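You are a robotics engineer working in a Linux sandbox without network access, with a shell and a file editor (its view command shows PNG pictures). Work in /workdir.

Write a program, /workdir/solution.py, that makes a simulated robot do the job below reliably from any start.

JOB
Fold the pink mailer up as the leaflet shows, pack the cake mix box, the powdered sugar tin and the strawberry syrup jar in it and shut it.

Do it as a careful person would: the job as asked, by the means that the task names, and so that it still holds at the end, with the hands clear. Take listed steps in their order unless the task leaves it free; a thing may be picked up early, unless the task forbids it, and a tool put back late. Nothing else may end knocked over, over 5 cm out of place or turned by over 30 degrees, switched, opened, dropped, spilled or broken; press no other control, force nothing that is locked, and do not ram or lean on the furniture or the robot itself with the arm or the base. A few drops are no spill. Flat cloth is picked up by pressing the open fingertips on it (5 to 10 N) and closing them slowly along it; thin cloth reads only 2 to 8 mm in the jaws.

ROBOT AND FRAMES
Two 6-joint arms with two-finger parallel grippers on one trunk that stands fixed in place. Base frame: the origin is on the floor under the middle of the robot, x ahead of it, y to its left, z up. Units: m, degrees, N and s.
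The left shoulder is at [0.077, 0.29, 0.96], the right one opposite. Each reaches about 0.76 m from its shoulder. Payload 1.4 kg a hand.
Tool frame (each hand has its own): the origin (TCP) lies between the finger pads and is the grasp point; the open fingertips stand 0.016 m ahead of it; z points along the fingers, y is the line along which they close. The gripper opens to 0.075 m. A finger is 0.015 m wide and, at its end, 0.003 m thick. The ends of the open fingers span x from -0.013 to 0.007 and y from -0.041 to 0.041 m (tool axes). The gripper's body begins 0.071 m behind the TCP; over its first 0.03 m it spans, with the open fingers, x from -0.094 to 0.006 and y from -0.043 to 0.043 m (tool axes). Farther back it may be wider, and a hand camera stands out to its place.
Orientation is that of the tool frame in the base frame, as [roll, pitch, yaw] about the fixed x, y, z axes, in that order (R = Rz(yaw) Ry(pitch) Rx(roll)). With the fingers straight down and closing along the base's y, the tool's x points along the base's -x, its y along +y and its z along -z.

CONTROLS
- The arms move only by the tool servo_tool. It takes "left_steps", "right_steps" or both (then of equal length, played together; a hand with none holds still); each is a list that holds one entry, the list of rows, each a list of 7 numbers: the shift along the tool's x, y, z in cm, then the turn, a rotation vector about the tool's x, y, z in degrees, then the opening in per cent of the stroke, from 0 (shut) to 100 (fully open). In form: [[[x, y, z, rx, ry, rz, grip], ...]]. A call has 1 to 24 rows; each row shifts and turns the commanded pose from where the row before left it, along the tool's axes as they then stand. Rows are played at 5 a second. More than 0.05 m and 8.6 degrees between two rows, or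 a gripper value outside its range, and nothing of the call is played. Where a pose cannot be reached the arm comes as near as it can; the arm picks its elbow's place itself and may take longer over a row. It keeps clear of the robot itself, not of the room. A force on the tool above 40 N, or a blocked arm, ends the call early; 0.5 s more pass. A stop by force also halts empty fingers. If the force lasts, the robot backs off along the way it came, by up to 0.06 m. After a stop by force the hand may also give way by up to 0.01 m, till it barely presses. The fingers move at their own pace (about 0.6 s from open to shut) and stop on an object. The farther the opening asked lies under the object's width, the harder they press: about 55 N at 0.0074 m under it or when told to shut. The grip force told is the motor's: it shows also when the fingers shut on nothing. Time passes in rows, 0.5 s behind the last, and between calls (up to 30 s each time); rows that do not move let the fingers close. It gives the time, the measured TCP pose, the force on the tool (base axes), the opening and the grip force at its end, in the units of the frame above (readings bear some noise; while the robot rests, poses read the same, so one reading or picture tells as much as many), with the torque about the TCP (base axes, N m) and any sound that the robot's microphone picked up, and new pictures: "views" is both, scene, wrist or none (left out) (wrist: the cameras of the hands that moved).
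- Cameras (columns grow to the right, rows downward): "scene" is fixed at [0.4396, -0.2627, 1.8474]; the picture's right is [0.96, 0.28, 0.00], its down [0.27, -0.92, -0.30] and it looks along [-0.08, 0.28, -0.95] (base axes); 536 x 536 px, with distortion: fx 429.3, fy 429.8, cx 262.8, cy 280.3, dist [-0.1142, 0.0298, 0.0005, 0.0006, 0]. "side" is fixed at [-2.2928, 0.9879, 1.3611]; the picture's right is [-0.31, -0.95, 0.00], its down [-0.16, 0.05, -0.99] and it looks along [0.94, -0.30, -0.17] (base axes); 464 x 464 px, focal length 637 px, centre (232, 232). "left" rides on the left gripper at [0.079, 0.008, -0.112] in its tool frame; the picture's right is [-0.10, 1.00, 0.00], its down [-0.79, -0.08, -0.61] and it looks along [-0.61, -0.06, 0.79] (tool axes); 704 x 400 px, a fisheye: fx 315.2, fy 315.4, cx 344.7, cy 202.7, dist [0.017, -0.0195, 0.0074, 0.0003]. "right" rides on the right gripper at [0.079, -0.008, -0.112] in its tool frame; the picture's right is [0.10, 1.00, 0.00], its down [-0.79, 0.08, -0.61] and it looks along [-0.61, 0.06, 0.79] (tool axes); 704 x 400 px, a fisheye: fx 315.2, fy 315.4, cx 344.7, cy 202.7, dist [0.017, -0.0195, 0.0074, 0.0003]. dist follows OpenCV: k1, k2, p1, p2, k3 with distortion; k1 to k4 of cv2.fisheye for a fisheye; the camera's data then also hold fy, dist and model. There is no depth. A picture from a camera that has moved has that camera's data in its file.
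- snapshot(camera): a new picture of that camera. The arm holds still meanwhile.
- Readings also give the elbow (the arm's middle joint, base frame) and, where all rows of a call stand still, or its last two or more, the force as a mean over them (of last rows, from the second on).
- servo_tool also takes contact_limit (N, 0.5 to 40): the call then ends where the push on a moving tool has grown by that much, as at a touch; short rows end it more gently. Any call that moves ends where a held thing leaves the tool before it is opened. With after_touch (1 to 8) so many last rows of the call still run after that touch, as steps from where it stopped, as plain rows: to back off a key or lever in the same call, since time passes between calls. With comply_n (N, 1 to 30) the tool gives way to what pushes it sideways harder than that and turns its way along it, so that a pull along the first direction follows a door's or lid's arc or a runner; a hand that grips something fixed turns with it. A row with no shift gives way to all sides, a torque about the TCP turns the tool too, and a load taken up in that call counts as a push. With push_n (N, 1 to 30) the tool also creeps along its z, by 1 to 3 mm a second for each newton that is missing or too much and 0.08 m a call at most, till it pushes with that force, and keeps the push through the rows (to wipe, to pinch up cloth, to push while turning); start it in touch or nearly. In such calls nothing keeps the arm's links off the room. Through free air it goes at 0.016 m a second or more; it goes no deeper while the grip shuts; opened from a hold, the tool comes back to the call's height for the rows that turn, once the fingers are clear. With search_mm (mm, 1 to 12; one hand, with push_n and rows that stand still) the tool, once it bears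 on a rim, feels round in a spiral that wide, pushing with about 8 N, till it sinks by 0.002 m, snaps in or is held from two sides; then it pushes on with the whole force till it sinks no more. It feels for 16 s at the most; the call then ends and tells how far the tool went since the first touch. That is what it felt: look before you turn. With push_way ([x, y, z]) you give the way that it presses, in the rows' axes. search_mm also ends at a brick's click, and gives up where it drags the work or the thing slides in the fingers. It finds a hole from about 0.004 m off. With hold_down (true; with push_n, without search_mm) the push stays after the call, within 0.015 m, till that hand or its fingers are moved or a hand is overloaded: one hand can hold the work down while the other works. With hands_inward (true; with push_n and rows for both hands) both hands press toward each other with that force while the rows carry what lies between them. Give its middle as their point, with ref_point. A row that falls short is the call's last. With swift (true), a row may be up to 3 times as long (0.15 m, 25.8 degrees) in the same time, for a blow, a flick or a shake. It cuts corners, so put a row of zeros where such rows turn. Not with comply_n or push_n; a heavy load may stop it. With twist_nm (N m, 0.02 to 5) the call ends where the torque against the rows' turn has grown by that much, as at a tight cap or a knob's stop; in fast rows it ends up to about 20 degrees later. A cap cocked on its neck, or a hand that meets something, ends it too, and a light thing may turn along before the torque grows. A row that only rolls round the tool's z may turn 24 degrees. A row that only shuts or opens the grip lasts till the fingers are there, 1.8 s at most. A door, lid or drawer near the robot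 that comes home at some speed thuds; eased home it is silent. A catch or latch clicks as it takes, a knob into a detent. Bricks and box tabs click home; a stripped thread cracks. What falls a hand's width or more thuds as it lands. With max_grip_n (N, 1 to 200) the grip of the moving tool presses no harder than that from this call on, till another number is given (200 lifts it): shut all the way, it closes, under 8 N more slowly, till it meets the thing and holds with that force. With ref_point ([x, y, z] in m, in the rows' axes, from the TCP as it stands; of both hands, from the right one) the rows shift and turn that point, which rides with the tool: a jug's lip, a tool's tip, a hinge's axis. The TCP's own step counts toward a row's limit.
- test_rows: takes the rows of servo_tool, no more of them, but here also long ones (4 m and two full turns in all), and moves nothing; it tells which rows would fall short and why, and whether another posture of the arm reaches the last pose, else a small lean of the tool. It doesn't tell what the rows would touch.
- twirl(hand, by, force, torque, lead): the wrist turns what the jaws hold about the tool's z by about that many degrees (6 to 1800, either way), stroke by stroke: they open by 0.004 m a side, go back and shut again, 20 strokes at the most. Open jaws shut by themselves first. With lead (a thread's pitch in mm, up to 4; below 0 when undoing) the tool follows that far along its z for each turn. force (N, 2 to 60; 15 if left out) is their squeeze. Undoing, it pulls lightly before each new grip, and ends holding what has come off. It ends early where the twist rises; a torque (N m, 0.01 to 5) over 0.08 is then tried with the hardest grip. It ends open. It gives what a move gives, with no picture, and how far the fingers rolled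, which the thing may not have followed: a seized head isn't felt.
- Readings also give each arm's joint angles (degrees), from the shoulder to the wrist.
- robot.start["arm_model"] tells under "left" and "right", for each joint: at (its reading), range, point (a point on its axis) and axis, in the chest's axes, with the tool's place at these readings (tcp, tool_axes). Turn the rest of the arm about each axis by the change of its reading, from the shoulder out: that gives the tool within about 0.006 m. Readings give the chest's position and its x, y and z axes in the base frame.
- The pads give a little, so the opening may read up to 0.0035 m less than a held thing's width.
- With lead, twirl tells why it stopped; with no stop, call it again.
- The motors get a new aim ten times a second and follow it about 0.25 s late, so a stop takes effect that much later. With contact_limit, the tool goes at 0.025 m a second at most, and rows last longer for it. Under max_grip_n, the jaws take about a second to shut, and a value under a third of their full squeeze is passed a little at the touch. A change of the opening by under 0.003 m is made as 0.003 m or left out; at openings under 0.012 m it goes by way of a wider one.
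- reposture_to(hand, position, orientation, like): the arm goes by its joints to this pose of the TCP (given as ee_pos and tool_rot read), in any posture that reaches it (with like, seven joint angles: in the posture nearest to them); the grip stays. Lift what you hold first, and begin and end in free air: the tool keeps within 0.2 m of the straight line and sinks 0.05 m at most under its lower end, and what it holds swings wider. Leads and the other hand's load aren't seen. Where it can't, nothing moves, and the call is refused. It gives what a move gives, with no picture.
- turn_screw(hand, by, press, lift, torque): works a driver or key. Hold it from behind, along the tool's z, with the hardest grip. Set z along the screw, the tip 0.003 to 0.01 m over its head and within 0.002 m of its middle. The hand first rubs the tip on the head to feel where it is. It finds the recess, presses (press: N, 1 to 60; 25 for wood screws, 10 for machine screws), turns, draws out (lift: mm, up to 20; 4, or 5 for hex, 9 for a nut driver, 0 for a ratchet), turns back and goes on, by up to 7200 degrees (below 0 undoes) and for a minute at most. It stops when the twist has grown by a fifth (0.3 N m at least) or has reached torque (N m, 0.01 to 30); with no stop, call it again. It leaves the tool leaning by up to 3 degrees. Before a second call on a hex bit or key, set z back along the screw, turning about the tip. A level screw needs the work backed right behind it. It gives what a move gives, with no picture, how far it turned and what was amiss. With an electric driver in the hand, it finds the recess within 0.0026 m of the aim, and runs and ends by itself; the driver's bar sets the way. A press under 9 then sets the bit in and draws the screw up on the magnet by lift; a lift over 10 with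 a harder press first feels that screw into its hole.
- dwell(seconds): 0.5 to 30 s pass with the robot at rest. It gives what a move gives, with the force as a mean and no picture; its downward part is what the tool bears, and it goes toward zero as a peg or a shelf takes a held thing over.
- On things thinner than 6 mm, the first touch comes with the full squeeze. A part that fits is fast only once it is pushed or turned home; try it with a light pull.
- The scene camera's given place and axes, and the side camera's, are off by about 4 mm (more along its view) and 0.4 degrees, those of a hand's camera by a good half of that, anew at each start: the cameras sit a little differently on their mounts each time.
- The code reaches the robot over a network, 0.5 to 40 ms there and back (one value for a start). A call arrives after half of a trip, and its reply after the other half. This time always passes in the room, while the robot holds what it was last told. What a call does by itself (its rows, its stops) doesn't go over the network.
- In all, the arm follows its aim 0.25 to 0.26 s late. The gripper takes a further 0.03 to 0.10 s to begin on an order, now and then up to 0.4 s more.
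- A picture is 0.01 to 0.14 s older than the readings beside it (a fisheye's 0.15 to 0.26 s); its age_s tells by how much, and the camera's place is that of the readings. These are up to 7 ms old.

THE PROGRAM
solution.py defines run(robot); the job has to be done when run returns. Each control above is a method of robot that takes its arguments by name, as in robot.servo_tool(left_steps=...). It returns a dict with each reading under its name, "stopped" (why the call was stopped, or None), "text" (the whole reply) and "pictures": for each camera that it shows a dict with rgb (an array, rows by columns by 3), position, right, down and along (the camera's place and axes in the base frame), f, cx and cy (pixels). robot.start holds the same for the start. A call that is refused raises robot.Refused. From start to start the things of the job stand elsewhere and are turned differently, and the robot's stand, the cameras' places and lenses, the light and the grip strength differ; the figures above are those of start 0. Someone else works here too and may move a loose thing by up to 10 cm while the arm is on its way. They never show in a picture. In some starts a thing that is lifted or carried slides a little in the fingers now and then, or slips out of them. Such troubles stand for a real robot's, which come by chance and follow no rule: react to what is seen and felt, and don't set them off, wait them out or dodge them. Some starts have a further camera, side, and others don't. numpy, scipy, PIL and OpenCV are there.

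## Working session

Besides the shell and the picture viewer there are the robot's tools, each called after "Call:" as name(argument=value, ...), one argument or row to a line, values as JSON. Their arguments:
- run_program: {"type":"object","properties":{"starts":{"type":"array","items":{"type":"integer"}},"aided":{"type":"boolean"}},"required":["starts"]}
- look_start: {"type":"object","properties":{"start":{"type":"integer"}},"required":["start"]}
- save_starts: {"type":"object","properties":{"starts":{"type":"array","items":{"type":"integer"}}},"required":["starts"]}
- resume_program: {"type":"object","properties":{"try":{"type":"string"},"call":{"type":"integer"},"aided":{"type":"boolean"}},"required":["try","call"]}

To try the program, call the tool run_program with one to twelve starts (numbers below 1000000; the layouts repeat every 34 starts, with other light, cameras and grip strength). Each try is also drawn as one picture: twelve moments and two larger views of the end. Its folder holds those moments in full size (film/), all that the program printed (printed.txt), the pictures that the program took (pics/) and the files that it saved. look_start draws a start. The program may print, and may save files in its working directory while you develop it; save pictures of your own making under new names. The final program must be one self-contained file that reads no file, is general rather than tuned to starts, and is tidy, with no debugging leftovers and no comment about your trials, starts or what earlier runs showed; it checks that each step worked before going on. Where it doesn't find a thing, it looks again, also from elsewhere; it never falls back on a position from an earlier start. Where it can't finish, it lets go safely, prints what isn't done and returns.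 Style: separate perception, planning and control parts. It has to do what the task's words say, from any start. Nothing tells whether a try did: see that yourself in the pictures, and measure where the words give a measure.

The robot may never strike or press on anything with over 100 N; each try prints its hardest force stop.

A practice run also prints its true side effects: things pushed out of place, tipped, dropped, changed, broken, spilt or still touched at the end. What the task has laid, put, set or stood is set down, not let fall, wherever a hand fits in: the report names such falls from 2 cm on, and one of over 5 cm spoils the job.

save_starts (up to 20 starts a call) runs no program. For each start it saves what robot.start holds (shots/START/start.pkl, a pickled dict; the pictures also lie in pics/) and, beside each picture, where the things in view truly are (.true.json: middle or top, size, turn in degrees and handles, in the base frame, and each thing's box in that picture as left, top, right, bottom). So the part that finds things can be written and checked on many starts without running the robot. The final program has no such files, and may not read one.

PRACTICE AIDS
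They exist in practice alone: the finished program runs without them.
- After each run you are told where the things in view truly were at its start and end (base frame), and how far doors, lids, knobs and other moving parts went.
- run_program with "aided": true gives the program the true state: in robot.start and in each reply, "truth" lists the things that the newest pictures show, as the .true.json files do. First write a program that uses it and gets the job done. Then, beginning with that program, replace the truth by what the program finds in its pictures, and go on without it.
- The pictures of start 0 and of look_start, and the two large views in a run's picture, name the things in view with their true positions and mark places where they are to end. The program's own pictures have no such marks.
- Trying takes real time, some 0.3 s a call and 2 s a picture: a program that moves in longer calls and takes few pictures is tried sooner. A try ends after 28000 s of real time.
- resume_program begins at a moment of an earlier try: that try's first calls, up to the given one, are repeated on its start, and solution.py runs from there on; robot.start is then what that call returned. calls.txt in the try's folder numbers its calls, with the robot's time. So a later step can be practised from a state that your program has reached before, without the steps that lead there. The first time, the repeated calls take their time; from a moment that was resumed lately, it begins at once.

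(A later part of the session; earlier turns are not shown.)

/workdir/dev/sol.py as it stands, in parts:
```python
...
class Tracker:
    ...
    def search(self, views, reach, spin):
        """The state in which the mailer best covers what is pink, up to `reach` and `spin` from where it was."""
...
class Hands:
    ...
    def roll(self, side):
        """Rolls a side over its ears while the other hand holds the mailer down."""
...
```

```bash
cd /workdir; sed -n '/^== 8 /,/^== 10 /p' runs/105_start321/log.txt | cut -c1-150 | head -70; sed -n '/^def astride/,/^def seat_plan/p' src/f1_steps.py; grep -n "def steer" -A28 src/i_control.py
```

```text
== 8 raise_back() t=440 call 397 cpu 102
 -397  crankR -0.07 (107,102,44) cam-90 lean(0,18)
     gripped  R e(0,1,-1) F(1,-2,1) w2.0 g53 | r.baea=90
     cranked  R e(7,2,-1) F(0,0,2) w2.0 g53 | M(423,-218,-120) ba=58 r.baea=74
     eased  R e(2,-2,-1) F(-1,2,4) w2.7 g10 | r.baea=73
     pin  R e(2,0,0) F(1,3,8) w2.7 g12 | ba=60
!? 458.4 r (row 1: the arm would meet the robot's body; short by 0.006 m and 1.0 degrees; no cle
!? 458.4 r (row 2: the arm would meet the robot's body; short by 0.005 m and 1.0 degrees; no cle
     pin  R e(7,-18,-14) F(0,2,6) w3.0 g8 | M(418,-215,-120) ba=76
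!? 460.3 r (row 3: the arm would meet the robot's body; short by 0.003 m and 1.0 degrees; no cle
!? 460.3 r (row 4: the arm would meet the robot's body; short by 0.004 m and 0.0 degrees; no cle
     pin  R e(11,-25,-18) F(0,1,6) w3.0 g8 | ba=89 r.baea=71
!? 462.1 r (row 1: the arm would meet the robot's body; short by 0.004 m and 1.0 degrees; no cle
!? 462.1 r (row 3: the arm would meet the robot's body; short by 0.004 m and 1.0 degrees; no cle
     pin  R e(10,-22,-14) F(1,1,6) w2.7 g8 | ba=92 r.wi=-2
     stop  R e(9,-18,-13) F(-1,2,4) w2.7 g8 | M(410,-214,-122)
     held  R e(9,-18,-13) F(-1,3,4) w2.0 g53 | 
 -437   066  c(-22,9,-1) li+3 | ba=86
470 s: done with raising the back wall, crank, tilt_back
== 9 lock_side() t=470 call 442 cpu 108
 -442  rollL 0.60 (-265,-12,7) cam-81 lean(-28,-32)
       x(0)  L e(-1,-1,-2) F(-2,-1,-1) w8.8 g0 | l.ou=27 l.ri=13 l.in=46
       x(0)  L e(2,-1,2) F(-1,-1,0) w29.7 g0 | l.ou=50
       x(0)  L e(5,-1,2) F(-1,0,-2) w40.3 g0 | l.ou=67 l.ri=10 l.in=42
       x(0)  L e(-6,1,-4) F(-1,-3,0) w31.2 g0 | l.ou=44 l.ri=4 l.in=28
       x(1)  L e(-4,0,-4) F(0,0,1) w31.2 g0 | l.ou=42
       x(1)  L e(4,-6,-7) F(-1,0,-1) w43.7 g0 | M(405,-214,-120) l.ou=72
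       x(2)  L e(8,-7,-5) F(0,-1,-1) w56.5 g0 | l.ou=90
       x(2)  L e(2,-9,-5) F(-3,-4,1) w56.3 g0 | r.baea=72 l.baea=94 l.ri=11 l.in=38
       x(2)  L e(-2,-8,-2) F(-4,-5,3) w56.3 g0 | l.baea=97 l.ri=18 l.in=46
       x(2)  L e(-2,-8,1) F(-4,-5,4) w47.5 g0 | l.ri=36 l.in=48
       x(2)  L e(1,-6,1) F(-3,-3,3) w36.5 g0 | l.ri=48
       x(2)  L e(10,-6,0) F(-1,-4,3) w36.7 g2 | l.baea=92 l.ri=65
       x(2)  L e(8,-10,-4) F(0,-4,3) w31.0 g1 | l.frea=92 l.baea=90 l.ri=90 l.in=46
       x(2)  L e(7,-12,-1) F(-1,-4,4) w30.2 g1 | l.frea=90 l.ri=95 l.in=49
       x(2)  L e(5,-5,7) F(-1,-6,4) w30.2 g1 | r.baea=70 l.ri=98
       x(1)  L e(5,4,11) F(0,-4,2) w34.0 g1 | l.in=54
     closed  L e(7,9,14) F(0,1,3) w17.3 g30 R e(5,0,-2) F(1,-2,8) w2.0 g53 | M(409,-216,-122) l.ri=82 l.in=86
504 s: roll broke off: the side is not between the jaws
   069  r.ou-3 r.in+5 l.frea+4 l.ou-8 | M(403,-215,-119) li=-2 r.baea=72 l.ou=58 l.ri=55 l.in=46
 -508  rollL 0.91 (-140,0,90) cam-84 lean(-20,-32)
   070  r.ou-3 r.in+7 l.frea+4 | l.ou=50
       x(0)  L e(8,-2,2) F(-1,-3,2) w56.0 g0 | l.frea=114 l.ou=78 l.ri=62 l.in=50
       x(0)  L e(2,-2,0) F(-3,-3,6) w39.5 g20 | l.frea=121 l.ou=86 l.ri=22 l.in=93
       x(-1)  L e(5,-4,10) F(-3,-5,9) w37.2 g21 | l.ri=6 l.in=108
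533 s: roll broke off: a hand is caught on something
   072  r.baea-3 r.ou-4 r.in+7 l.frea-3 l.ou-34 | M(397,-216,-116) fr=90 r.baea=75 l.frea=94 l.ou=84 l.ri=23 l.in=67
 -537  rollL 0.84 (-146,0,95) cam-84 lean(-20,-32)
   073  r.baea-3 r.ou-4 r.in+9 l.frea-4 | l.ou=50
       x(0)  L e(8,-7,-5) F(-2,-3,1) w56.0 g1 | l.ou=78 l.ri=33 l.in=79
       x(1)  L e(1,-9,-12) F(-2,-2,2) w34.3 g0 | l.ou=86 l.ri=43 l.in=93
       x(2)  L e(2,-12,-11) F(-1,-2,2) w31.5 g1 | l.frea=91 l.ri=48 l.in=98
       x(3)  L e(2,-12,-7) F(-2,-4,1) w29.5 g1 | l.ou=88 l.ri=50 l.in=102
       x(3)  L e(2,-3,4) F(-1,-2,2) w29.5 g1 | 
       x(2)  L e(3,2,10) F(-1,-1,1) w32.8 g1 | 
     closed  L e(3,5,5) F(2,2,0) w11.8 g1 R e(5,-1,-2) F(0,-2,9) w2.0 g53 | l.ou=90 l.ri=59 l.in=118
    569.6 serv heard: click, click
     pressed  L e(4,-5,-11) F(5,2,21) w14.7 g0 | l.ri=84 l.in=96 89.7/84.0/270.0
574 s: done with rolling a side in, roll, roll, roll
== 10 lock_side() t=574 call 573 cpu 127
def astride(mailer, side, height, width, press=0, cant=0):
    """Jaws on both faces of a rolled side, leaning clear of the lid. From low enough the palm bears on the rim;
    a hand that is canted about it pushes the inner wall's foot outward."""
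    angles = {('outer', side): 90, ('rim', side): 90, ('inner', side): 90}
    w = way(mailer.pose, (side * 104.5, 10, height), -90, (0, -WALL_LEAN), width, angles=angles,
            touch=(*angles, ('front ear', side), ('back ear', side), 'palm'))
    w.pose = w.pose @ about(rx(-cant * side * np.sign(w.pose[:3, 1] @ mailer.pose[:3, 0])), HEEL)
    return w.pressing(mailer.pose, (0.65 * side * cant, 0, -press), HEEL) if press else w


def seat_ways(mailer, side):
    down = astride(mailer, side, 20, 44)
    return [down.moved(down.pose, z=-85), down]


def seat_plan(planner, side):
217:    def steer(self, hand, ways, beside, most=3.5, **options):
218-        """Takes a hand that works against card through the waypoints one by one, and makes up by up to
219-        `most` N for the height that it misses. `beside` gives the other hand's path for each waypoint."""
220-        arm, extra = self.arms[hand], 0.0
221-        for w in ways:
222-            self.move({hand: [replace(w, force=w.force + (0, 0, extra))], **beside(w)}, **options)
223-            miss = arm.miss()
224-            if miss[2] < -14 or np.linalg.norm(miss) > 28:
225-                raise Trouble('a hand is caught on something')
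226-            extra = np.clip(extra + 0.6 * miss[2] / arm.give(), -most, most)
227-            self.trace(hand, [extra])  # dev
228-
229-    def _divide(self, paths, step):
230-        paths = {hand: [self.arms[hand].goal] + list(ways) for hand, ways in paths.items()}
231-        count = max(map(len, paths.values()))
232-        paths = {hand: ways + ways[-1:] * (count - len(ways)) for hand, ways in paths.items()}
233-        progress = [0]
234-        for k in range(count - 1):
235-            spans = [(*apart(w[k].pose, w[k + 1].pose), np.linalg.norm(w[k].force - w[k + 1].force)) for w in paths.values()]
236-            progress.append(progress[-1] + max((np.array(spans) / (step, min(0.3 * step, 6.5), 3)).max(), 1e-3))
237-        marks = np.linspace(0, progress[-1], int(np.ceil(progress[-1])) + 1)[1:]
238-        places = [(min(int(p), count - 2), p) for p in np.interp(marks, progress, range(count))]
239-        return {hand: [blend_ways(w[k], w[k + 1], p - k) for k, p in places] for hand, w in paths.items()}
240-
241-    def _take(self, reply, hands):
242-        self.reply = reply
243-        for arm in self.arms.values():
244-            arm.read(reply)
245-        if reply['stopped'] or 'short' in reply['text']:
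```

```bash
cd /workdir; sed -n '/^def roll_ways/,/^def astride/p' src/f1_steps.py; grep -n "^ROLL" -B8 -A16 src/f1_steps.py | head -60; sed -n 1,216p src/i_control.py
```

```text
def roll_ways(mailer, side, along, camera, lean, tilt, radius=26):
    """Shut fingers lift a side by its edge. Then the jaws part, and the inner finger rolls it over the
    ears and closes it against the outer one. It pushes close to the rim, so that the rim takes its share of
    the bend; to slide there, it lets the side spring back a little."""
    outer, rim, inner = ('outer', side), ('rim', side), ('inner', side)
    E, first, start = mailer.crease(outer), mailer.angle(outer), mailer.angle(inner) + mailer.angle(rim)
    touch = (outer, rim, inner)
    finger = -1 if camera == 0 else 1

    def state(wall, top):
        share = max(np.interp(top - min(start, 20), [0, 24, 100, 170], [0, 12, 80, 85]), mailer.angle(rim))
        return {outer: max(wall, first), rim: share, inner: top - share}

    def spot(angles, r):
        return apply(inverse(E) @ mailer.bent(angles).frames()[inner], (side * (188 + r), side * along, 0))

    def lifting(wall, top, overlap, width):
        angles = state(wall, top)
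        edge, slope = spot(angles, 71), max(angles[outer] + top, 90 - tilt)
        overlap = min(overlap, (edge[2] - 6) / sin(slope))
        point = edge + overlap * np.array([0, cos(slope), -sin(slope)]) - (4 - width / 10) * np.array([0, sin(slope), cos(slope)])
        w = way(E, point, camera, (lean, -tilt), width, finger, angles=angles, touch=touch)
        return w.pressing(E, np.array([0, 1.4, 1.3 * cos(wall + 20)]) * (wall > 0))

    def pushing(wall, top, r, back, width, force):
        angles = state(wall, top)
        w = way(E, spot(angles, r), camera, (lean, -back), width, finger, angles=angles, touch=touch)
        return touching(w, mailer, inner).pressing(E, (0, *force))

    if first + start < 100:
        lift = [lifting(wall, start + more, overlap, width)
                for wall, more, overlap, width in [(0, 0, 20, 0), (5, 14, 20, 0), (15, 27, 24, 0), (35, 27, 28, 10), (55, 26, 30, 30)]]
        lift += [pushing(wall, start + more, *rest) for wall, more, *rest in [
            (72, 21, 41, 26, 40, (1.3, 0.2)), (48, 10, 38, 33, 30, (0.3, -0.3)), (46, 10, radius - 3, 35, 30, (0.2, -1)), (70, 15, radius - 3, 27, 44, (1.4, -0.4)),
            (86, 17, radius - 2, 20, 56, (1.9, -1)), (90, 35, radius - 1, 18, 58, (2.8, -3))]]
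        lift = [lift[0].moved(E, y=-50, z=50), lift[0].moved(E, y=-16)] + lift
    else:
        lift = [pushing(first + part * (90 - first), start + more, radius, 20, 56, force)
                for part, more, force in [(0, 0, (0, 0)), (0.4, 4, (0.9, -0.6)), (0.8, 9, (1.6, -1.3)), (1, 13, (2.4, -2.2))]]
        lift = [lift[0].moved(E, y=-25, z=55), lift[0].moved(E, y=-10, z=10)] + lift
    top = lift[-1].angles[rim] + lift[-1].angles[inner]
    lift += [pushing(90, *more) for more in [(75, radius, 15, 56, (2.3, -3.8)), (95, radius, 14, 48, (1.8, -4)), (103, radius, 14, 37, (1.2, -4.5))]
             if more[0] > top + 5]
    close = []
    for t, (top, r, back, force) in zip(np.linspace(0, 1, 5), [(115, 0, 10, (1, -5)), (135, 2, 4, (0.6, -5)), (148, 8, 0, (0.3, -4)),
                                                               (156, 20, 0, (0, -2)), (160, 33, 0, (0, -1))]):
        angles = state(90, top)
        point = spot(angles, radius + r) * (1 - t, 1, 1) + (t * side * 10, 0, 0)
        w = way(E, point, camera, (lean + t * (-side * WALL_LEAN - lean), -back), point[1] + 4.5, finger, angles=angles,
                touch=touch + (('front ear', side), ('back ear', side), 'palm'))
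        close.append(w.pressing(E, (0, *force)))
    return lift + close + [astride(mailer, side, 18, 13), astride(mailer, side, 13, 15, 22, 6)]


def astride(mailer, side, height, width, press=0, cant=0):
# ---------------------------------------------------------------------------------------------
# Control
# ---------------------------------------------------------------------------------------------

STIFFNESS = np.array([80, 80, 80, 10, 10, 10.]) * 1000      # N mm for each radian
BACKLASH = np.radians([.2, .12, .07, .08, .15, .04])
FRICTION = np.radians([.39, .5, .4, .85, .72, .8])
SAG = np.radians([0, -.15, -.2, 0, 0, 0])
MAX_ROWS, ROW = 24, (49, 8.5)
MAX_DODGES, DODGE = 4, 4        # so often a path may give way to the robot's own body, by so many mm


class Stopped(Trouble):
    """A move ended before its last row."""


class Barred(Stopped):
    """A move was ended before a row that the arms could not have followed."""


class Short(Stopped):
    """A move ended with a row that the arms did not follow."""


def read_pose(reply, hand):
    R = Rotation.from_euler('xyz', reply[hand + '_tool_rot'], degrees=True).as_matrix()
    return frame(R, np.array(reply[hand + '_ee_pos']) * 1000)


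class Arm:
    """One arm: its readings, what it was last told, and the errors between readings and truth."""

    def __init__(self, hand, reply):
        self.hand = hand
        self.errors = np.zeros(15)          # joint offsets, shift of the base, shift and turn of the camera
        self.command = read_pose(reply, hand)
        self.sense = np.zeros(6)            # the way in which each joint last moved
        self.trim = np.zeros(6)
        self.holding = False                # while it is, the jaws are told to shut
        self.load = np.zeros((0, 3))        # points on what it carries, in the tool frame
        self.weight = 0.0
        self.astray = False                 # whether the robot's command may differ from `command`
        self.read(reply)
        self.goal = Way(self.pose(), self.width)

    @property
    def offsets(self):
        return self.errors[:6]

    @property
    def base_error(self):
        return self.errors[6:9]

    def read(self, reply):
        self.q = joints_for(self.hand, read_pose(reply, self.hand))[0]
        self.force = np.array(reply[self.hand + '_force'])
        self.width = reply[self.hand + '_gripper_width'] * 1000
        lag = joints_for(self.hand, self.command)[0] - self.q
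        self.slack = BACKLASH * np.clip(1.5 * lag / self.friction(self.q), -1, 1)

    def pose_at(self, q, errors=None):
        errors = self.errors if errors is None else errors
        return shift(*errors[6:9]) @ forward(self.hand, q + errors[:6])

    def pose(self):
        """Where the tool truly is."""
        return self.pose_at(self.q - self.slack)

    def recalibrate(self, errors):
        """Takes on a new estimate of the errors; the arm's goal stays where it truly is."""
        q = self.joints(self.goal.pose)[0]
        self.errors = errors.copy()
        self.goal = replace(self.goal, pose=self.pose_at(q))

    def joints(self, pose):
        """The readings at which the tool truly has this pose, and their room to the limits."""
        q, room = joints_for(self.hand, shift(*-self.base_error) @ pose)
        q = q - self.offsets
        return q, min(room + 3, room_of(q))

    def friction(self, q, torques=0.0):
        """How far each joint trails its command; that grows with the load that it bears."""
        return FRICTION + 0.13 * np.abs(weight_torques(self.hand, q) - torques) / STIFFNESS

    def torques(self, q, w):
        """What the joints must add to press as the waypoint asks and to bear the load."""
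        force = w.force + (0, 0, self.weight)
        return jacobian(self.hand, q + self.offsets).T @ np.r_[force, np.cross(w.pose[:3, :3] @ w.at, w.force)]

    def aim(self, w):
        """The command that leads to a waypoint, led on by the joints' friction and by the force to be applied."""
        q = self.joints(w.pose)[0]
        sense = np.clip(self.sense + (q - self.joints(self.goal.pose)[0]) / np.radians(.15), -1, 1)
        self.trim[sense * self.sense <= 0] = 0
        self.sense, self.goal = sense, w
        torques = self.torques(q, w)
        lead = sense * (self.friction(q, torques) + BACKLASH) + SAG + self.trim + torques / STIFFNESS
        return forward(self.hand, np.clip(q + lead, LOW, HIGH))

    def rows(self, target, count):
        """So many rows that take the command to the target."""
        opening = 0 if self.holding else np.clip(self.goal.width / OPEN * 100, 0, 100)
        poses = [blend(self.command, target, t) for t in np.linspace(0, 1, count + 1)]
        steps = [inverse(a) @ b for a, b in zip(poses, poses[1:])]
        self.command = target
        return [[round(float(v), 5) for v in (*step[:3, 3] / 10, *turn_vector(step[:3, :3]), opening)] for step in steps]

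    def miss(self):
        """By how much the goal's working point is missed."""
        return apply(self.goal.pose, self.goal.at) - apply(self.pose(), self.goal.at)

    def busy(self):
        """Whether it holds or presses on something."""
        return self.holding or self.goal.force.any()

    def give(self):
        """By how many mm the working point sinks for each newton."""
        J = jacobian(self.hand, self.q)
        rise = J[2] + np.cross(J[3:].T, self.goal.pose[:3, :3] @ self.goal.at)[:, 2]
        return rise / STIFFNESS @ rise

    def lean_into_error(self):
        """Sets the lead of each joint that stands off its goal so that the next row takes it there."""
        error = self.joints(self.goal.pose)[0] - (self.q - self.slack)
        off = np.abs(error) > np.radians([.12, .12, .15, .25, .25, .4])
        short = off & (error * self.sense > 0.9 * np.abs(error))
        self.trim[short] += np.clip(0.8 * error[short], -.015, .015)
        self.trim[off & ~short] = 0
        self.sense[off] = np.sign(error[off])

    def memory(self):
        return self.command, self.goal, self.sense.copy(), self.trim.copy()

    def recall(self, memory):
        self.command, self.goal, self.sense, self.trim = memory

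    def restart(self, command):
        """Goes on from where the arm is, after a move that was not played to its end."""
        self.command, self.sense, self.trim = command, np.zeros(6), np.zeros(6)
        self.goal = Way(self.pose(), self.goal.width)


class Rig:
    """Moves the arms along waypoints."""

    def __init__(self, robot):
        self.robot = robot
        self.reply = robot.start
        self.arms = {hand: Arm(hand, self.reply) for hand in HANDS}
        self.clicks = 0

    def move(self, paths, step=15, hold=0, carrying=False, **options):
        """Plays paths (hand -> waypoints) together, in rows of `step` mm, then `hold` rows at rest. Rows that the
        arms could not follow are never sent: the path gives way a little there, or else the move ends before them."""
        ways = {hand: w + w[-1:] * hold for hand, w in self._divide(paths, step).items()}
        done, count, dodges = 0, len(next(iter(ways.values()))), 0
        while done < count:
            before = {hand: self.arms[hand].memory() for hand in ways}
            steps, served = self._rows(ways, done, count)
            short = re.findall(r'(?m)^(left|right).*?\(row (\d+): (.*)', self._call('test_rows', **steps)['text'])
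            if short:
                for hand, memory in before.items():
                    self.arms[hand].recall(memory)
                hand, row, cause = min(short, key=lambda s: int(s[1]))
                k, dodges = served[int(row) - 1], dodges + 1
                if dodges > MAX_DODGES:
                    count = k - 1
                else:
                    away = shift(*DODGE * self._escape(hand, {h: w[k] for h, w in ways.items()}, cause))
                    ways[hand][k:] = [replace(w, pose=away @ w.pose) for w in ways[hand][k:]]
                continue
            try:
                self._take(self._call('servo_tool', **steps, **options), paths)
                done = served[-1] + 1
            except self.robot.Refused as refusal:
                for hand, memory in before.items():
                    self.arms[hand].recall(memory)
                raise Barred(str(refusal)) from refusal
            except Stopped as stop:
                # Card that springs off a finger is told like a lost load.
                let_go = re.search(r'row (\d+).*left the tool', str(stop))
                if carrying or not let_go:
                    raise
                done = served[np.clip(int(let_go[1]) - 1, 0, len(served) - 1)]
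        if dodges > MAX_DODGES:
            raise Barred('a pose is out of reach')

    def _escape(self, hand, goals, cause):
        """The direction in which a hand's goal gains the most of the room that it lacks."""
        w, other = goals[hand], self.arms[OTHER[hand]]
        beside = [Stance(other, goals.get(other.hand, other.goal))]

        def room(by):
            stance = Stance(self.arms[hand], replace(w, pose=shift(*by) @ w.pose))
            return arms_gap([stance], beside) if 'other arm' in cause else stance.body_room() if 'body' in cause else stance.room

        return unit(np.array([room(by) - room(-by) for by in 4 * np.eye(3)]))

    def _call(self, control, **arguments):
        reply = getattr(self.robot, control)(**arguments)
        self.clicks += sum(line.count('click') for line in reply['text'].splitlines() if line.startswith('heard'))
        return reply

    def _rows(self, ways, first, count):
        """The rows of one call from waypoint `first` on, and the waypoint that each row serves."""
        rows, served = {hand: [] for hand in ways}, []
        for k in range(first, count):
            if len(served) > MAX_ROWS - 4:
                break
            aims = {hand: self.arms[hand].aim(path[k]) for hand, path in ways.items()}
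            parts = int(max(max(np.divide(apart(self.arms[hand].command, aim), ROW)) for hand, aim in aims.items())) + 1
            for hand, aim in aims.items():
                rows[hand] += self.arms[hand].rows(aim, parts)
            served += [k] * parts
        return {hand + '_steps': [r] for hand, r in rows.items()}, served
```

```bash
cd /workdir; cat > /tmp/t3.py <<'EOF'
import re,glob,numpy as np
for f in sorted(glob.glob('/workdir/runs/*/log.txt')):
    run=f.split('/')[-2]
    if int(run[:3])<86: continue
    A={}; cur=None; out=[]
    for l in open(f):
        for k,v in re.findall(r'([rl]\.\w+)=(-?\d+)',l.split('|')[-1]): A[k]=int(v)
        m=re.search(r' roll([LR]) (\S+) \((-?\d+),(-?\d+),(-?\d+)\) cam\S+ lean\((-?\d+)',l)
        if m: cur=dict(s=m[1].lower(),v=m[2],x=int(m[3]),y=m[4],lean=m[6],rows=[],end='',in0=A.get(m[1].lower()+'.in')); out.append(cur); continue
        m=re.search(r' x\((-?\d+)\)  [LR] e\((-?\d+),(-?\d+),(-?\d+)\)',l)
        if m and cur:
            s=cur['s']; sg=1 if s=='r' else -1
            cur['rows'].append((-sg*int(m[2]),int(m[3]),int(m[4]),A.get(s+'.ou'),A.get(s+'.ri',0),A.get(s+'.in'),A.get(s+'.frea')))
        if cur and 'closed' in l: cur['end']+=' closed '+re.search(r'e\(.*?\)',l)[0]+re.search(r' w\S+',l)[0]
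        if cur and 'click' in l: cur['end']+=' ck'
        if cur and 'roll broke' in l: cur['end']+=' BROKE '+l.split('off:')[1][:14]
    for c in out:
        r=c['rows']
        if abs(c['x'])>200 and len(r)>13: print(run[:3],run[9:],c['s'],c['lean'],'in0',c['in0'],'slid',r[4][0:6:2],r[4][3::2],'e',r[7][0:3:2],r[8][0:3:2],'ri/in',*['%d/%d'%x[4:6] for x in (r[7],r[8],r[9],r[10],r[13])],c['end'].replace('closed ',''))
        else: print(run[:3],run[9:],c['s'],'   RE',*['%s/%s/%s f%s'%x[3:7] for x in r[:3]],len(r),c['end'])
EOF
python3 /tmp/t3.py | sed 's/, /,/g' | cut -c1-170 | tail -75
```

```text
086 150 l -35 in0 18 slid (0,-3,3) (46,24) e (3,-3) (0,-4) ri/in 15/46 34/48 49/48 55/50 96/50  e(2,2,2) w14 ck
088 189 r 35 in0 20 slid (-3,-6,3) (43,25) e (6,1) (4,0) ri/in 10/40 16/53 22/67 22/85 18/129  e(-6,4,8) w12 ck
088 189 l -35 in0 16 slid (-3,-3,2) (42,26) e (1,-2) (-2,-3) ri/in 13/44 31/51 48/51 58/51 98/51  e(4,4,4) w14 ck
088 191 r 35 in0 20 slid (-3,-7,3) (42,26) e (3,-1) (2,-1) ri/in 10/39 18/52 31/58 44/60 86/62  e(-7,7,7) w14 ck
088 191 l -35 in0 15 slid (-1,-4,3) (41,25) e (2,0) (1,0) ri/in 10/37 25/50 47/50 57/50 98/52  e(8,9,4) w15 ck
088 210 r 35 in0 14 slid (-6,-6,3) (40,25) e (6,1) (3,1) ri/in 9/37 15/54 15/69 15/98 12/134  e(-6,5,3) w11 ck
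088 210 l -35 in0 14 slid (-1,-3,3) (43,24) e (2,-2) (-1,-1) ri/in 12/40 28/48 47/48 56/48 98/48  e(6,8,6) w12 ck
088 211 r 28 in0 15 slid (-3,-6,3) (37,27) e (5,-1) (2,-2) ri/in 9/37 18/51 31/55 40/55 87/58  e(-2,2,4) w13 ck
088 211 l -35 in0 18 slid (-1,-6,3) (43,24) e (3,0) (2,-1) ri/in 11/39 27/49 46/51 55/51 98/51  e(6,7,6) w12 ck
088 213 r 35 in0 18 slid (-5,-7,3) (41,24) e (2,-1) (0,-1) ri/in 10/37 22/47 44/47 56/45 98/45  e(-5,2,10) w12 ck
088 213 l -28 in0 17 slid (-3,-4,4) (38,30) e (4,-1) (1,-1) ri/in 10/43 20/55 33/62 39/66 40/113  e(5,4,1) w12 ck
088 218 r 35 in0 17 slid (-4,-6,3) (41,25) e (1,1) (-1,2) ri/in 8/33 16/47 28/56 34/62 86/64  e(-4,2,5) w13 ck
088 218 l -35 in0 15 slid (-2,-3,2) (43,24) e (3,1) (1,-2) ri/in 12/40 31/48 51/48 61/48 98/50  e(6,5,5) w13 ck
088 227 r 35 in0 18 slid (-3,-7,3) (42,26) e (3,-2) (1,-2) ri/in 11/39 22/50 39/54 46/54 91/56  e(-4,4,6) w13 ck
088 227 l    RE 0  BROKE  stopped in ro
088 227 l -35 in0 22 slid (-2,-5,3) (47,25) e (-4,-3) (0,-1) ri/in 25/46 41/46 57/46 64/46 98/55  e(1,8,7) w11 ck
088 228 r 35 in0 19 slid (-4,-8,3) (42,25) e (3,1) (1,0) ri/in 10/37 18/51 32/56 45/58 91/58  e(-5,3,6) w13 ck
088 228 l -35 in0 17 slid (-4,-5,3) (42,25) e (1,-1) (-1,-2) ri/in 12/42 31/50 49/50 61/47 98/52  e(8,6,7) w12 ck
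088 229 r 35 in0 14 slid (-2,-6,3) (42,24) e (1,-1) (0,-2) ri/in 10/36 26/47 44/47 54/47 95/47  e(-3,3,5) w13 ck
088 229 l -35 in0 18 slid (-3,-2,3) (42,25) e (3,-2) (0,-2) ri/in 13/42 30/48 50/48 61/46 98/52  e(4,4,3) w13 ck
096 247 r 35 in0 16 slid (-1,-6,3) (42,24) e (5,1) (3,1) ri/in 9/36 19/48 35/53 47/53 91/53  e(-7,1,6) w13.7 ck
096 247 l -35 in0 19 slid (-3,-4,3) (42,26) e (2,-1) (-1,-1) ri/in 12/41 25/50 46/50 55/50 98/52  e(8,8,7) w11.8 ck
096 263 r 35 in0 18 slid (-3,-7,3) (41,26) e (5,-1) (3,-1) ri/in 10/40 20/51 37/58 46/58 87/61  e(-7,7,8) w14.6 ck
096 263 l -35 in0 18 slid (-3,-2,3) (43,24) e (3,0) (0,0) ri/in 12/41 27/48 50/48 59/48 98/50  e(7,7,6) w12.3 ck
096 272 r 35 in0 17 slid (-5,-6,3) (42,24) e (3,-2) (0,-2) ri/in 11/39 24/48 38/50 48/50 93/50  e(-5,2,4) w12.9 ck BROKE  stopped in ro
096 272 l -28 in0 15 slid (-3,-5,3) (39,30) e (1,-1) (-1,0) ri/in 10/43 23/54 42/57 51/57 93/59  e(7,2,4) w12.1 ck
096 277 r 35 in0 26 slid (-5,-8,3) (40,31) e (5,1) (3,-1) ri/in 9/47 14/58 14/80 14/97 10/135  e(-7,5,6) w13.5 ck
096 277 l -35 in0 15 slid (0,-4,3) (44,23) e (0,1) (-2,-1) ri/in 12/39 31/47 49/47 59/47 98/51  e(3,3,3) w12.9 ck
096 282 r 35 in0 18 slid (-1,-7,3) (40,25) e (9,1) (6,1) ri/in 8/36 15/50 22/63 22/82 20/126  e(-8,6,4) w12.0 ck
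096 282 l -35 in0 20 slid (-2,-3,3) (44,24) e (0,-2) (-2,-2) ri/in 14/43 34/46 52/46 62/46 98/53  e(8,10,7) w14.1 ck
096 283 r 35 in0 20 slid (-3,-7,3) (41,26) e (6,0) (3,0) ri/in 10/38 16/52 28/62 34/69 36/114  e(-7,5,6) w12.5 ck
096 283 l -35 in0 16 slid (-2,-3,3) (42,25) e (3,-1) (0,-2) ri/in 12/42 27/50 46/50 55/51 95/51  e(3,5,3) w14.0 ck
096 284 r 35 in0 20 slid (-2,-7,3) (42,25) e (4,0) (2,-2) ri/in 12/41 25/51 43/53 56/51 94/51  e(-7,2,8) w16.4 BROKE  the side is n
096 284 r    RE 89/69/110 f89 89/69/110 f89 89/69/110 f89 9  closed e(-4,5,9) w12.0 ck
096 284 l -35 in0 20 slid (-2,-4,3) (44,25) e (0,-1) (-1,-2) ri/in 13/41 30/47 53/47 64/43 98/50  e(9,8,6) w15.4 ck
096 287 l    RE 0  BROKE  stopped in ro
096 287 l -35 in0 20 slid (-4,-5,3) (46,25) e (0,-1) (-2,-2) ri/in 12/42 25/50 43/53 54/51 96/51  e(2,0,1) w14.1 ck BROKE  a pose could  BROKE  the hands do 
096 287 r 35 in0 12 slid (-5,-3,5) (35,24) e (5,-1) (3,-2) ri/in 10/30 28/43 45/43 59/43 98/44  e(-7,6,5) w13.7 ck
096 288 r 35 in0 20 slid (-3,-7,3) (43,25) e (5,0) (3,-2) ri/in 11/40 19/51 24/64 24/75 20/125  e(-3,4,6) w12.9 ck
096 288 l -35 in0 19 slid (-1,-5,3) (42,26) e (3,-1) (2,-1) ri/in 10/38 23/49 42/53 54/53 94/53  e(9,4,6) w14.3 ck
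096 290 r 35 in0 18 slid (-10,-6,3) (37,26) e (1,0) (0,1) ri/in 6/31 14/47 24/55 26/63 27/120  e(-6,-1,6) w12.2 ck
096 290 l -35 in0 18 slid (-1,-3,3) (43,23) e (3,0) (1,-1) ri/in 13/40 29/47 49/47 60/47 98/51  e(4,3,3) w13.3 ck
096 292 r 35 in0 18 slid (-3,-7,3) (42,25) e (2,-1) (1,-2) ri/in 11/40 24/50 41/52 52/52 92/52  e(-4,1,6) w13.0 ck
096 292 l -35 in0 13 slid (-2,-4,3) (40,26) e (0,1) (-1,0) ri/in 9/36 25/50 46/52 56/52 98/52  e(2,3,3) w13.9 ck
096 293 r 35 in0 15 slid (-3,-4,3) (41,25) e (2,-2) (-1,-2) ri/in 10/37 23/48 44/48 53/48 96/48  e(-4,9,8) w14.2 ck
096 293 l -35 in0 18 slid (-1,-3,3) (43,24) e (3,-1) (1,-2) ri/in 12/41 28/48 48/48 55/48 98/48  e(6,7,6) w14.0 ck
103 287 l -35 in0 18 slid (-3,-6,3) (44,24) e (1,-2) (-2,-2) ri/in 13/43 28/49 47/49 54/49 97/47  e(3,4,9) w15.2 ck
103 287 r 35 in0 12 slid (-2,-4,4) (40,23) e (5,1) (2,1) ri/in 9/32 26/43 47/43 59/43 98/50  e(-5,5,4) w13.3 ck
105 312 r 35 in0 18 slid (-4,-6,3) (43,23) e (2,0) (0,-1) ri/in 12/38 28/45 52/45 64/42 98/46  e(-5,1,6) w13.2 ck
105 312 l -35 in0 18 slid (-1,-5,3) (43,24) e (3,1) (2,0) ri/in 11/38 23/48 41/52 53/52 96/52  e(8,4,5) w13.8 ck
105 313 r 28 in0 19 slid (-3,-8,4) (39,30) e (7,0) (4,0) ri/in 9/41 14/54 17/73 17/88 13/134  e(-4,5,10) w13.5 ck
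105 313 l -35 in0 15 slid (-1,-4,3) (41,26) e (2,-1) (0,0) ri/in 10/39 24/51 46/54 54/54 91/56  e(5,9,7) w11.7 ck
105 314 r 35 in0 19 slid (-5,-6,3) (41,25) e (5,0) (4,0) ri/in 11/38 21/49 36/52 47/52 94/52  e(-8,3,7) w14.1 ck
105 314 l -35 in0 14 slid (-2,-6,3) (41,26) e (4,3) (3,0) ri/in 10/41 25/55 42/59 50/59 88/62  e(4,3,3) w12.9 ck
105 315 r 35 in0 20 slid (-4,-7,3) (44,24) e (3,0) (1,0) ri/in 11/39 22/50 37/54 49/54 91/57  e(-4,0,8) w14.4 ck
105 315 l -35 in0 19 slid (-3,-4,3) (42,26) e (2,0) (0,0) ri/in 10/39 23/50 43/53 55/51 98/51  e(8,6,7) w14.1 ck
105 316 r 35 in0 15 slid (-7,-7,3) (40,22) e (3,-1) (2,-1) ri/in 8/32 20/45 33/49 44/49 92/49  e(-6,4,8) w13.9 ck
105 316 l -35 in0 20 slid (-2,-4,3) (42,24) e (-1,-1) (-3,0) ri/in 11/38 26/46 51/46 61/46 98/50  e(3,11,5) w11.8 ck
105 317 r 35 in0 18 slid (-5,-11,3) (41,26) e (8,2) (5,-1) ri/in 11/44 18/58 18/76 18/93 16/134  e(-4,5,8) w12.8 ck
105 317 l -35 in0 19 slid (-1,-4,3) (44,25) e (3,-1) (1,-1) ri/in 14/43 29/48 50/48 62/47 98/50  e(5,3,5) w14.1 ck
105 318 r 28 in0 18 slid (-2,-6,3) (41,30) e (10,3) (8,1) ri/in 9/44 14/60 14/83 12/105 10/138  e(-8,9,13) w13.3 BROKE  the side is n
105 318 r    RE 68/25/80 f89 78/25/80 f89 78/25/80 f89 3  BROKE  a hand is cau
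105 318 r    RE 77/25/89 f113 85/2/112 f123 85/-1/115 f123 3  BROKE  a hand is cau
105 318 r    RE 72/17/99 f91 76/-9/124 f102 80/-6/121 f115 3  BROKE  stopped in ro
105 318 r    RE 75/12/102 f91 78/-5/122 f94 78/-5/122 f99 3  BROKE  a hand is cau BROKE  the hands do  ck
105 320 r 35 in0 17 slid (-4,-5,3) (42,25) e (2,-1) (0,-1) ri/in 10/38 20/50 34/56 39/59 81/65  e(-6,1,5) w13.9 ck
105 320 l -28 in0 20 slid (-3,-4,3) (42,26) e (1,0) (0,1) ri/in 11/40 23/50 46/54 55/54 95/54  e(8,8,7) w15.4 ck
105 321 l -28 in0 20 slid (-4,-4,4) (42,28) e (2,-5) (-2,-2) ri/in 11/38 18/46 36/48 48/48 95/49  e(7,9,14) w17.3 BROKE  the side is n
105 321 l    RE 78/62/50 f114 86/22/93 f121 86/6/108 f121 3  BROKE  a hand is cau
105 321 l    RE 78/33/79 f94 86/43/93 f94 86/48/98 f91 6  closed e(3,5,5) w11.8 ck
105 321 r 35 in0 20 slid (-7,-1,4) (37,26) e (4,-1) (3,1) ri/in 7/31 14/46 32/54 45/54 98/54  e(-13,4,4) w14.0 ck
105 322 r 35 in0 16 slid (-4,-7,3) (39,26) e (4,-2) (2,-1) ri/in 9/39 19/52 32/57 40/59 86/64  e(-5,4,5) w14.3 ck
105 322 l -35 in0 18 slid (-1,-2,3) (43,26) e (1,-1) (0,-3) ri/in 12/41 29/50 48/50 57/50 98/50  e(3,4,3) w13.4 ck
105 323 r 35 in0 21 slid (-3,-7,3) (43,26) e (4,-1) (1,-2) ri/in 11/41 22/52 41/57 51/55 92/57  e(-6,6,8) w15.1 ck
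105 323 l -35 in0 20 slid (-3,-3,3) (44,25) e (-2,-3) (-3,-3) ri/in 14/44 32/48 53/48 62/46 98/49  e(3,4,3) w13.0 ck
```

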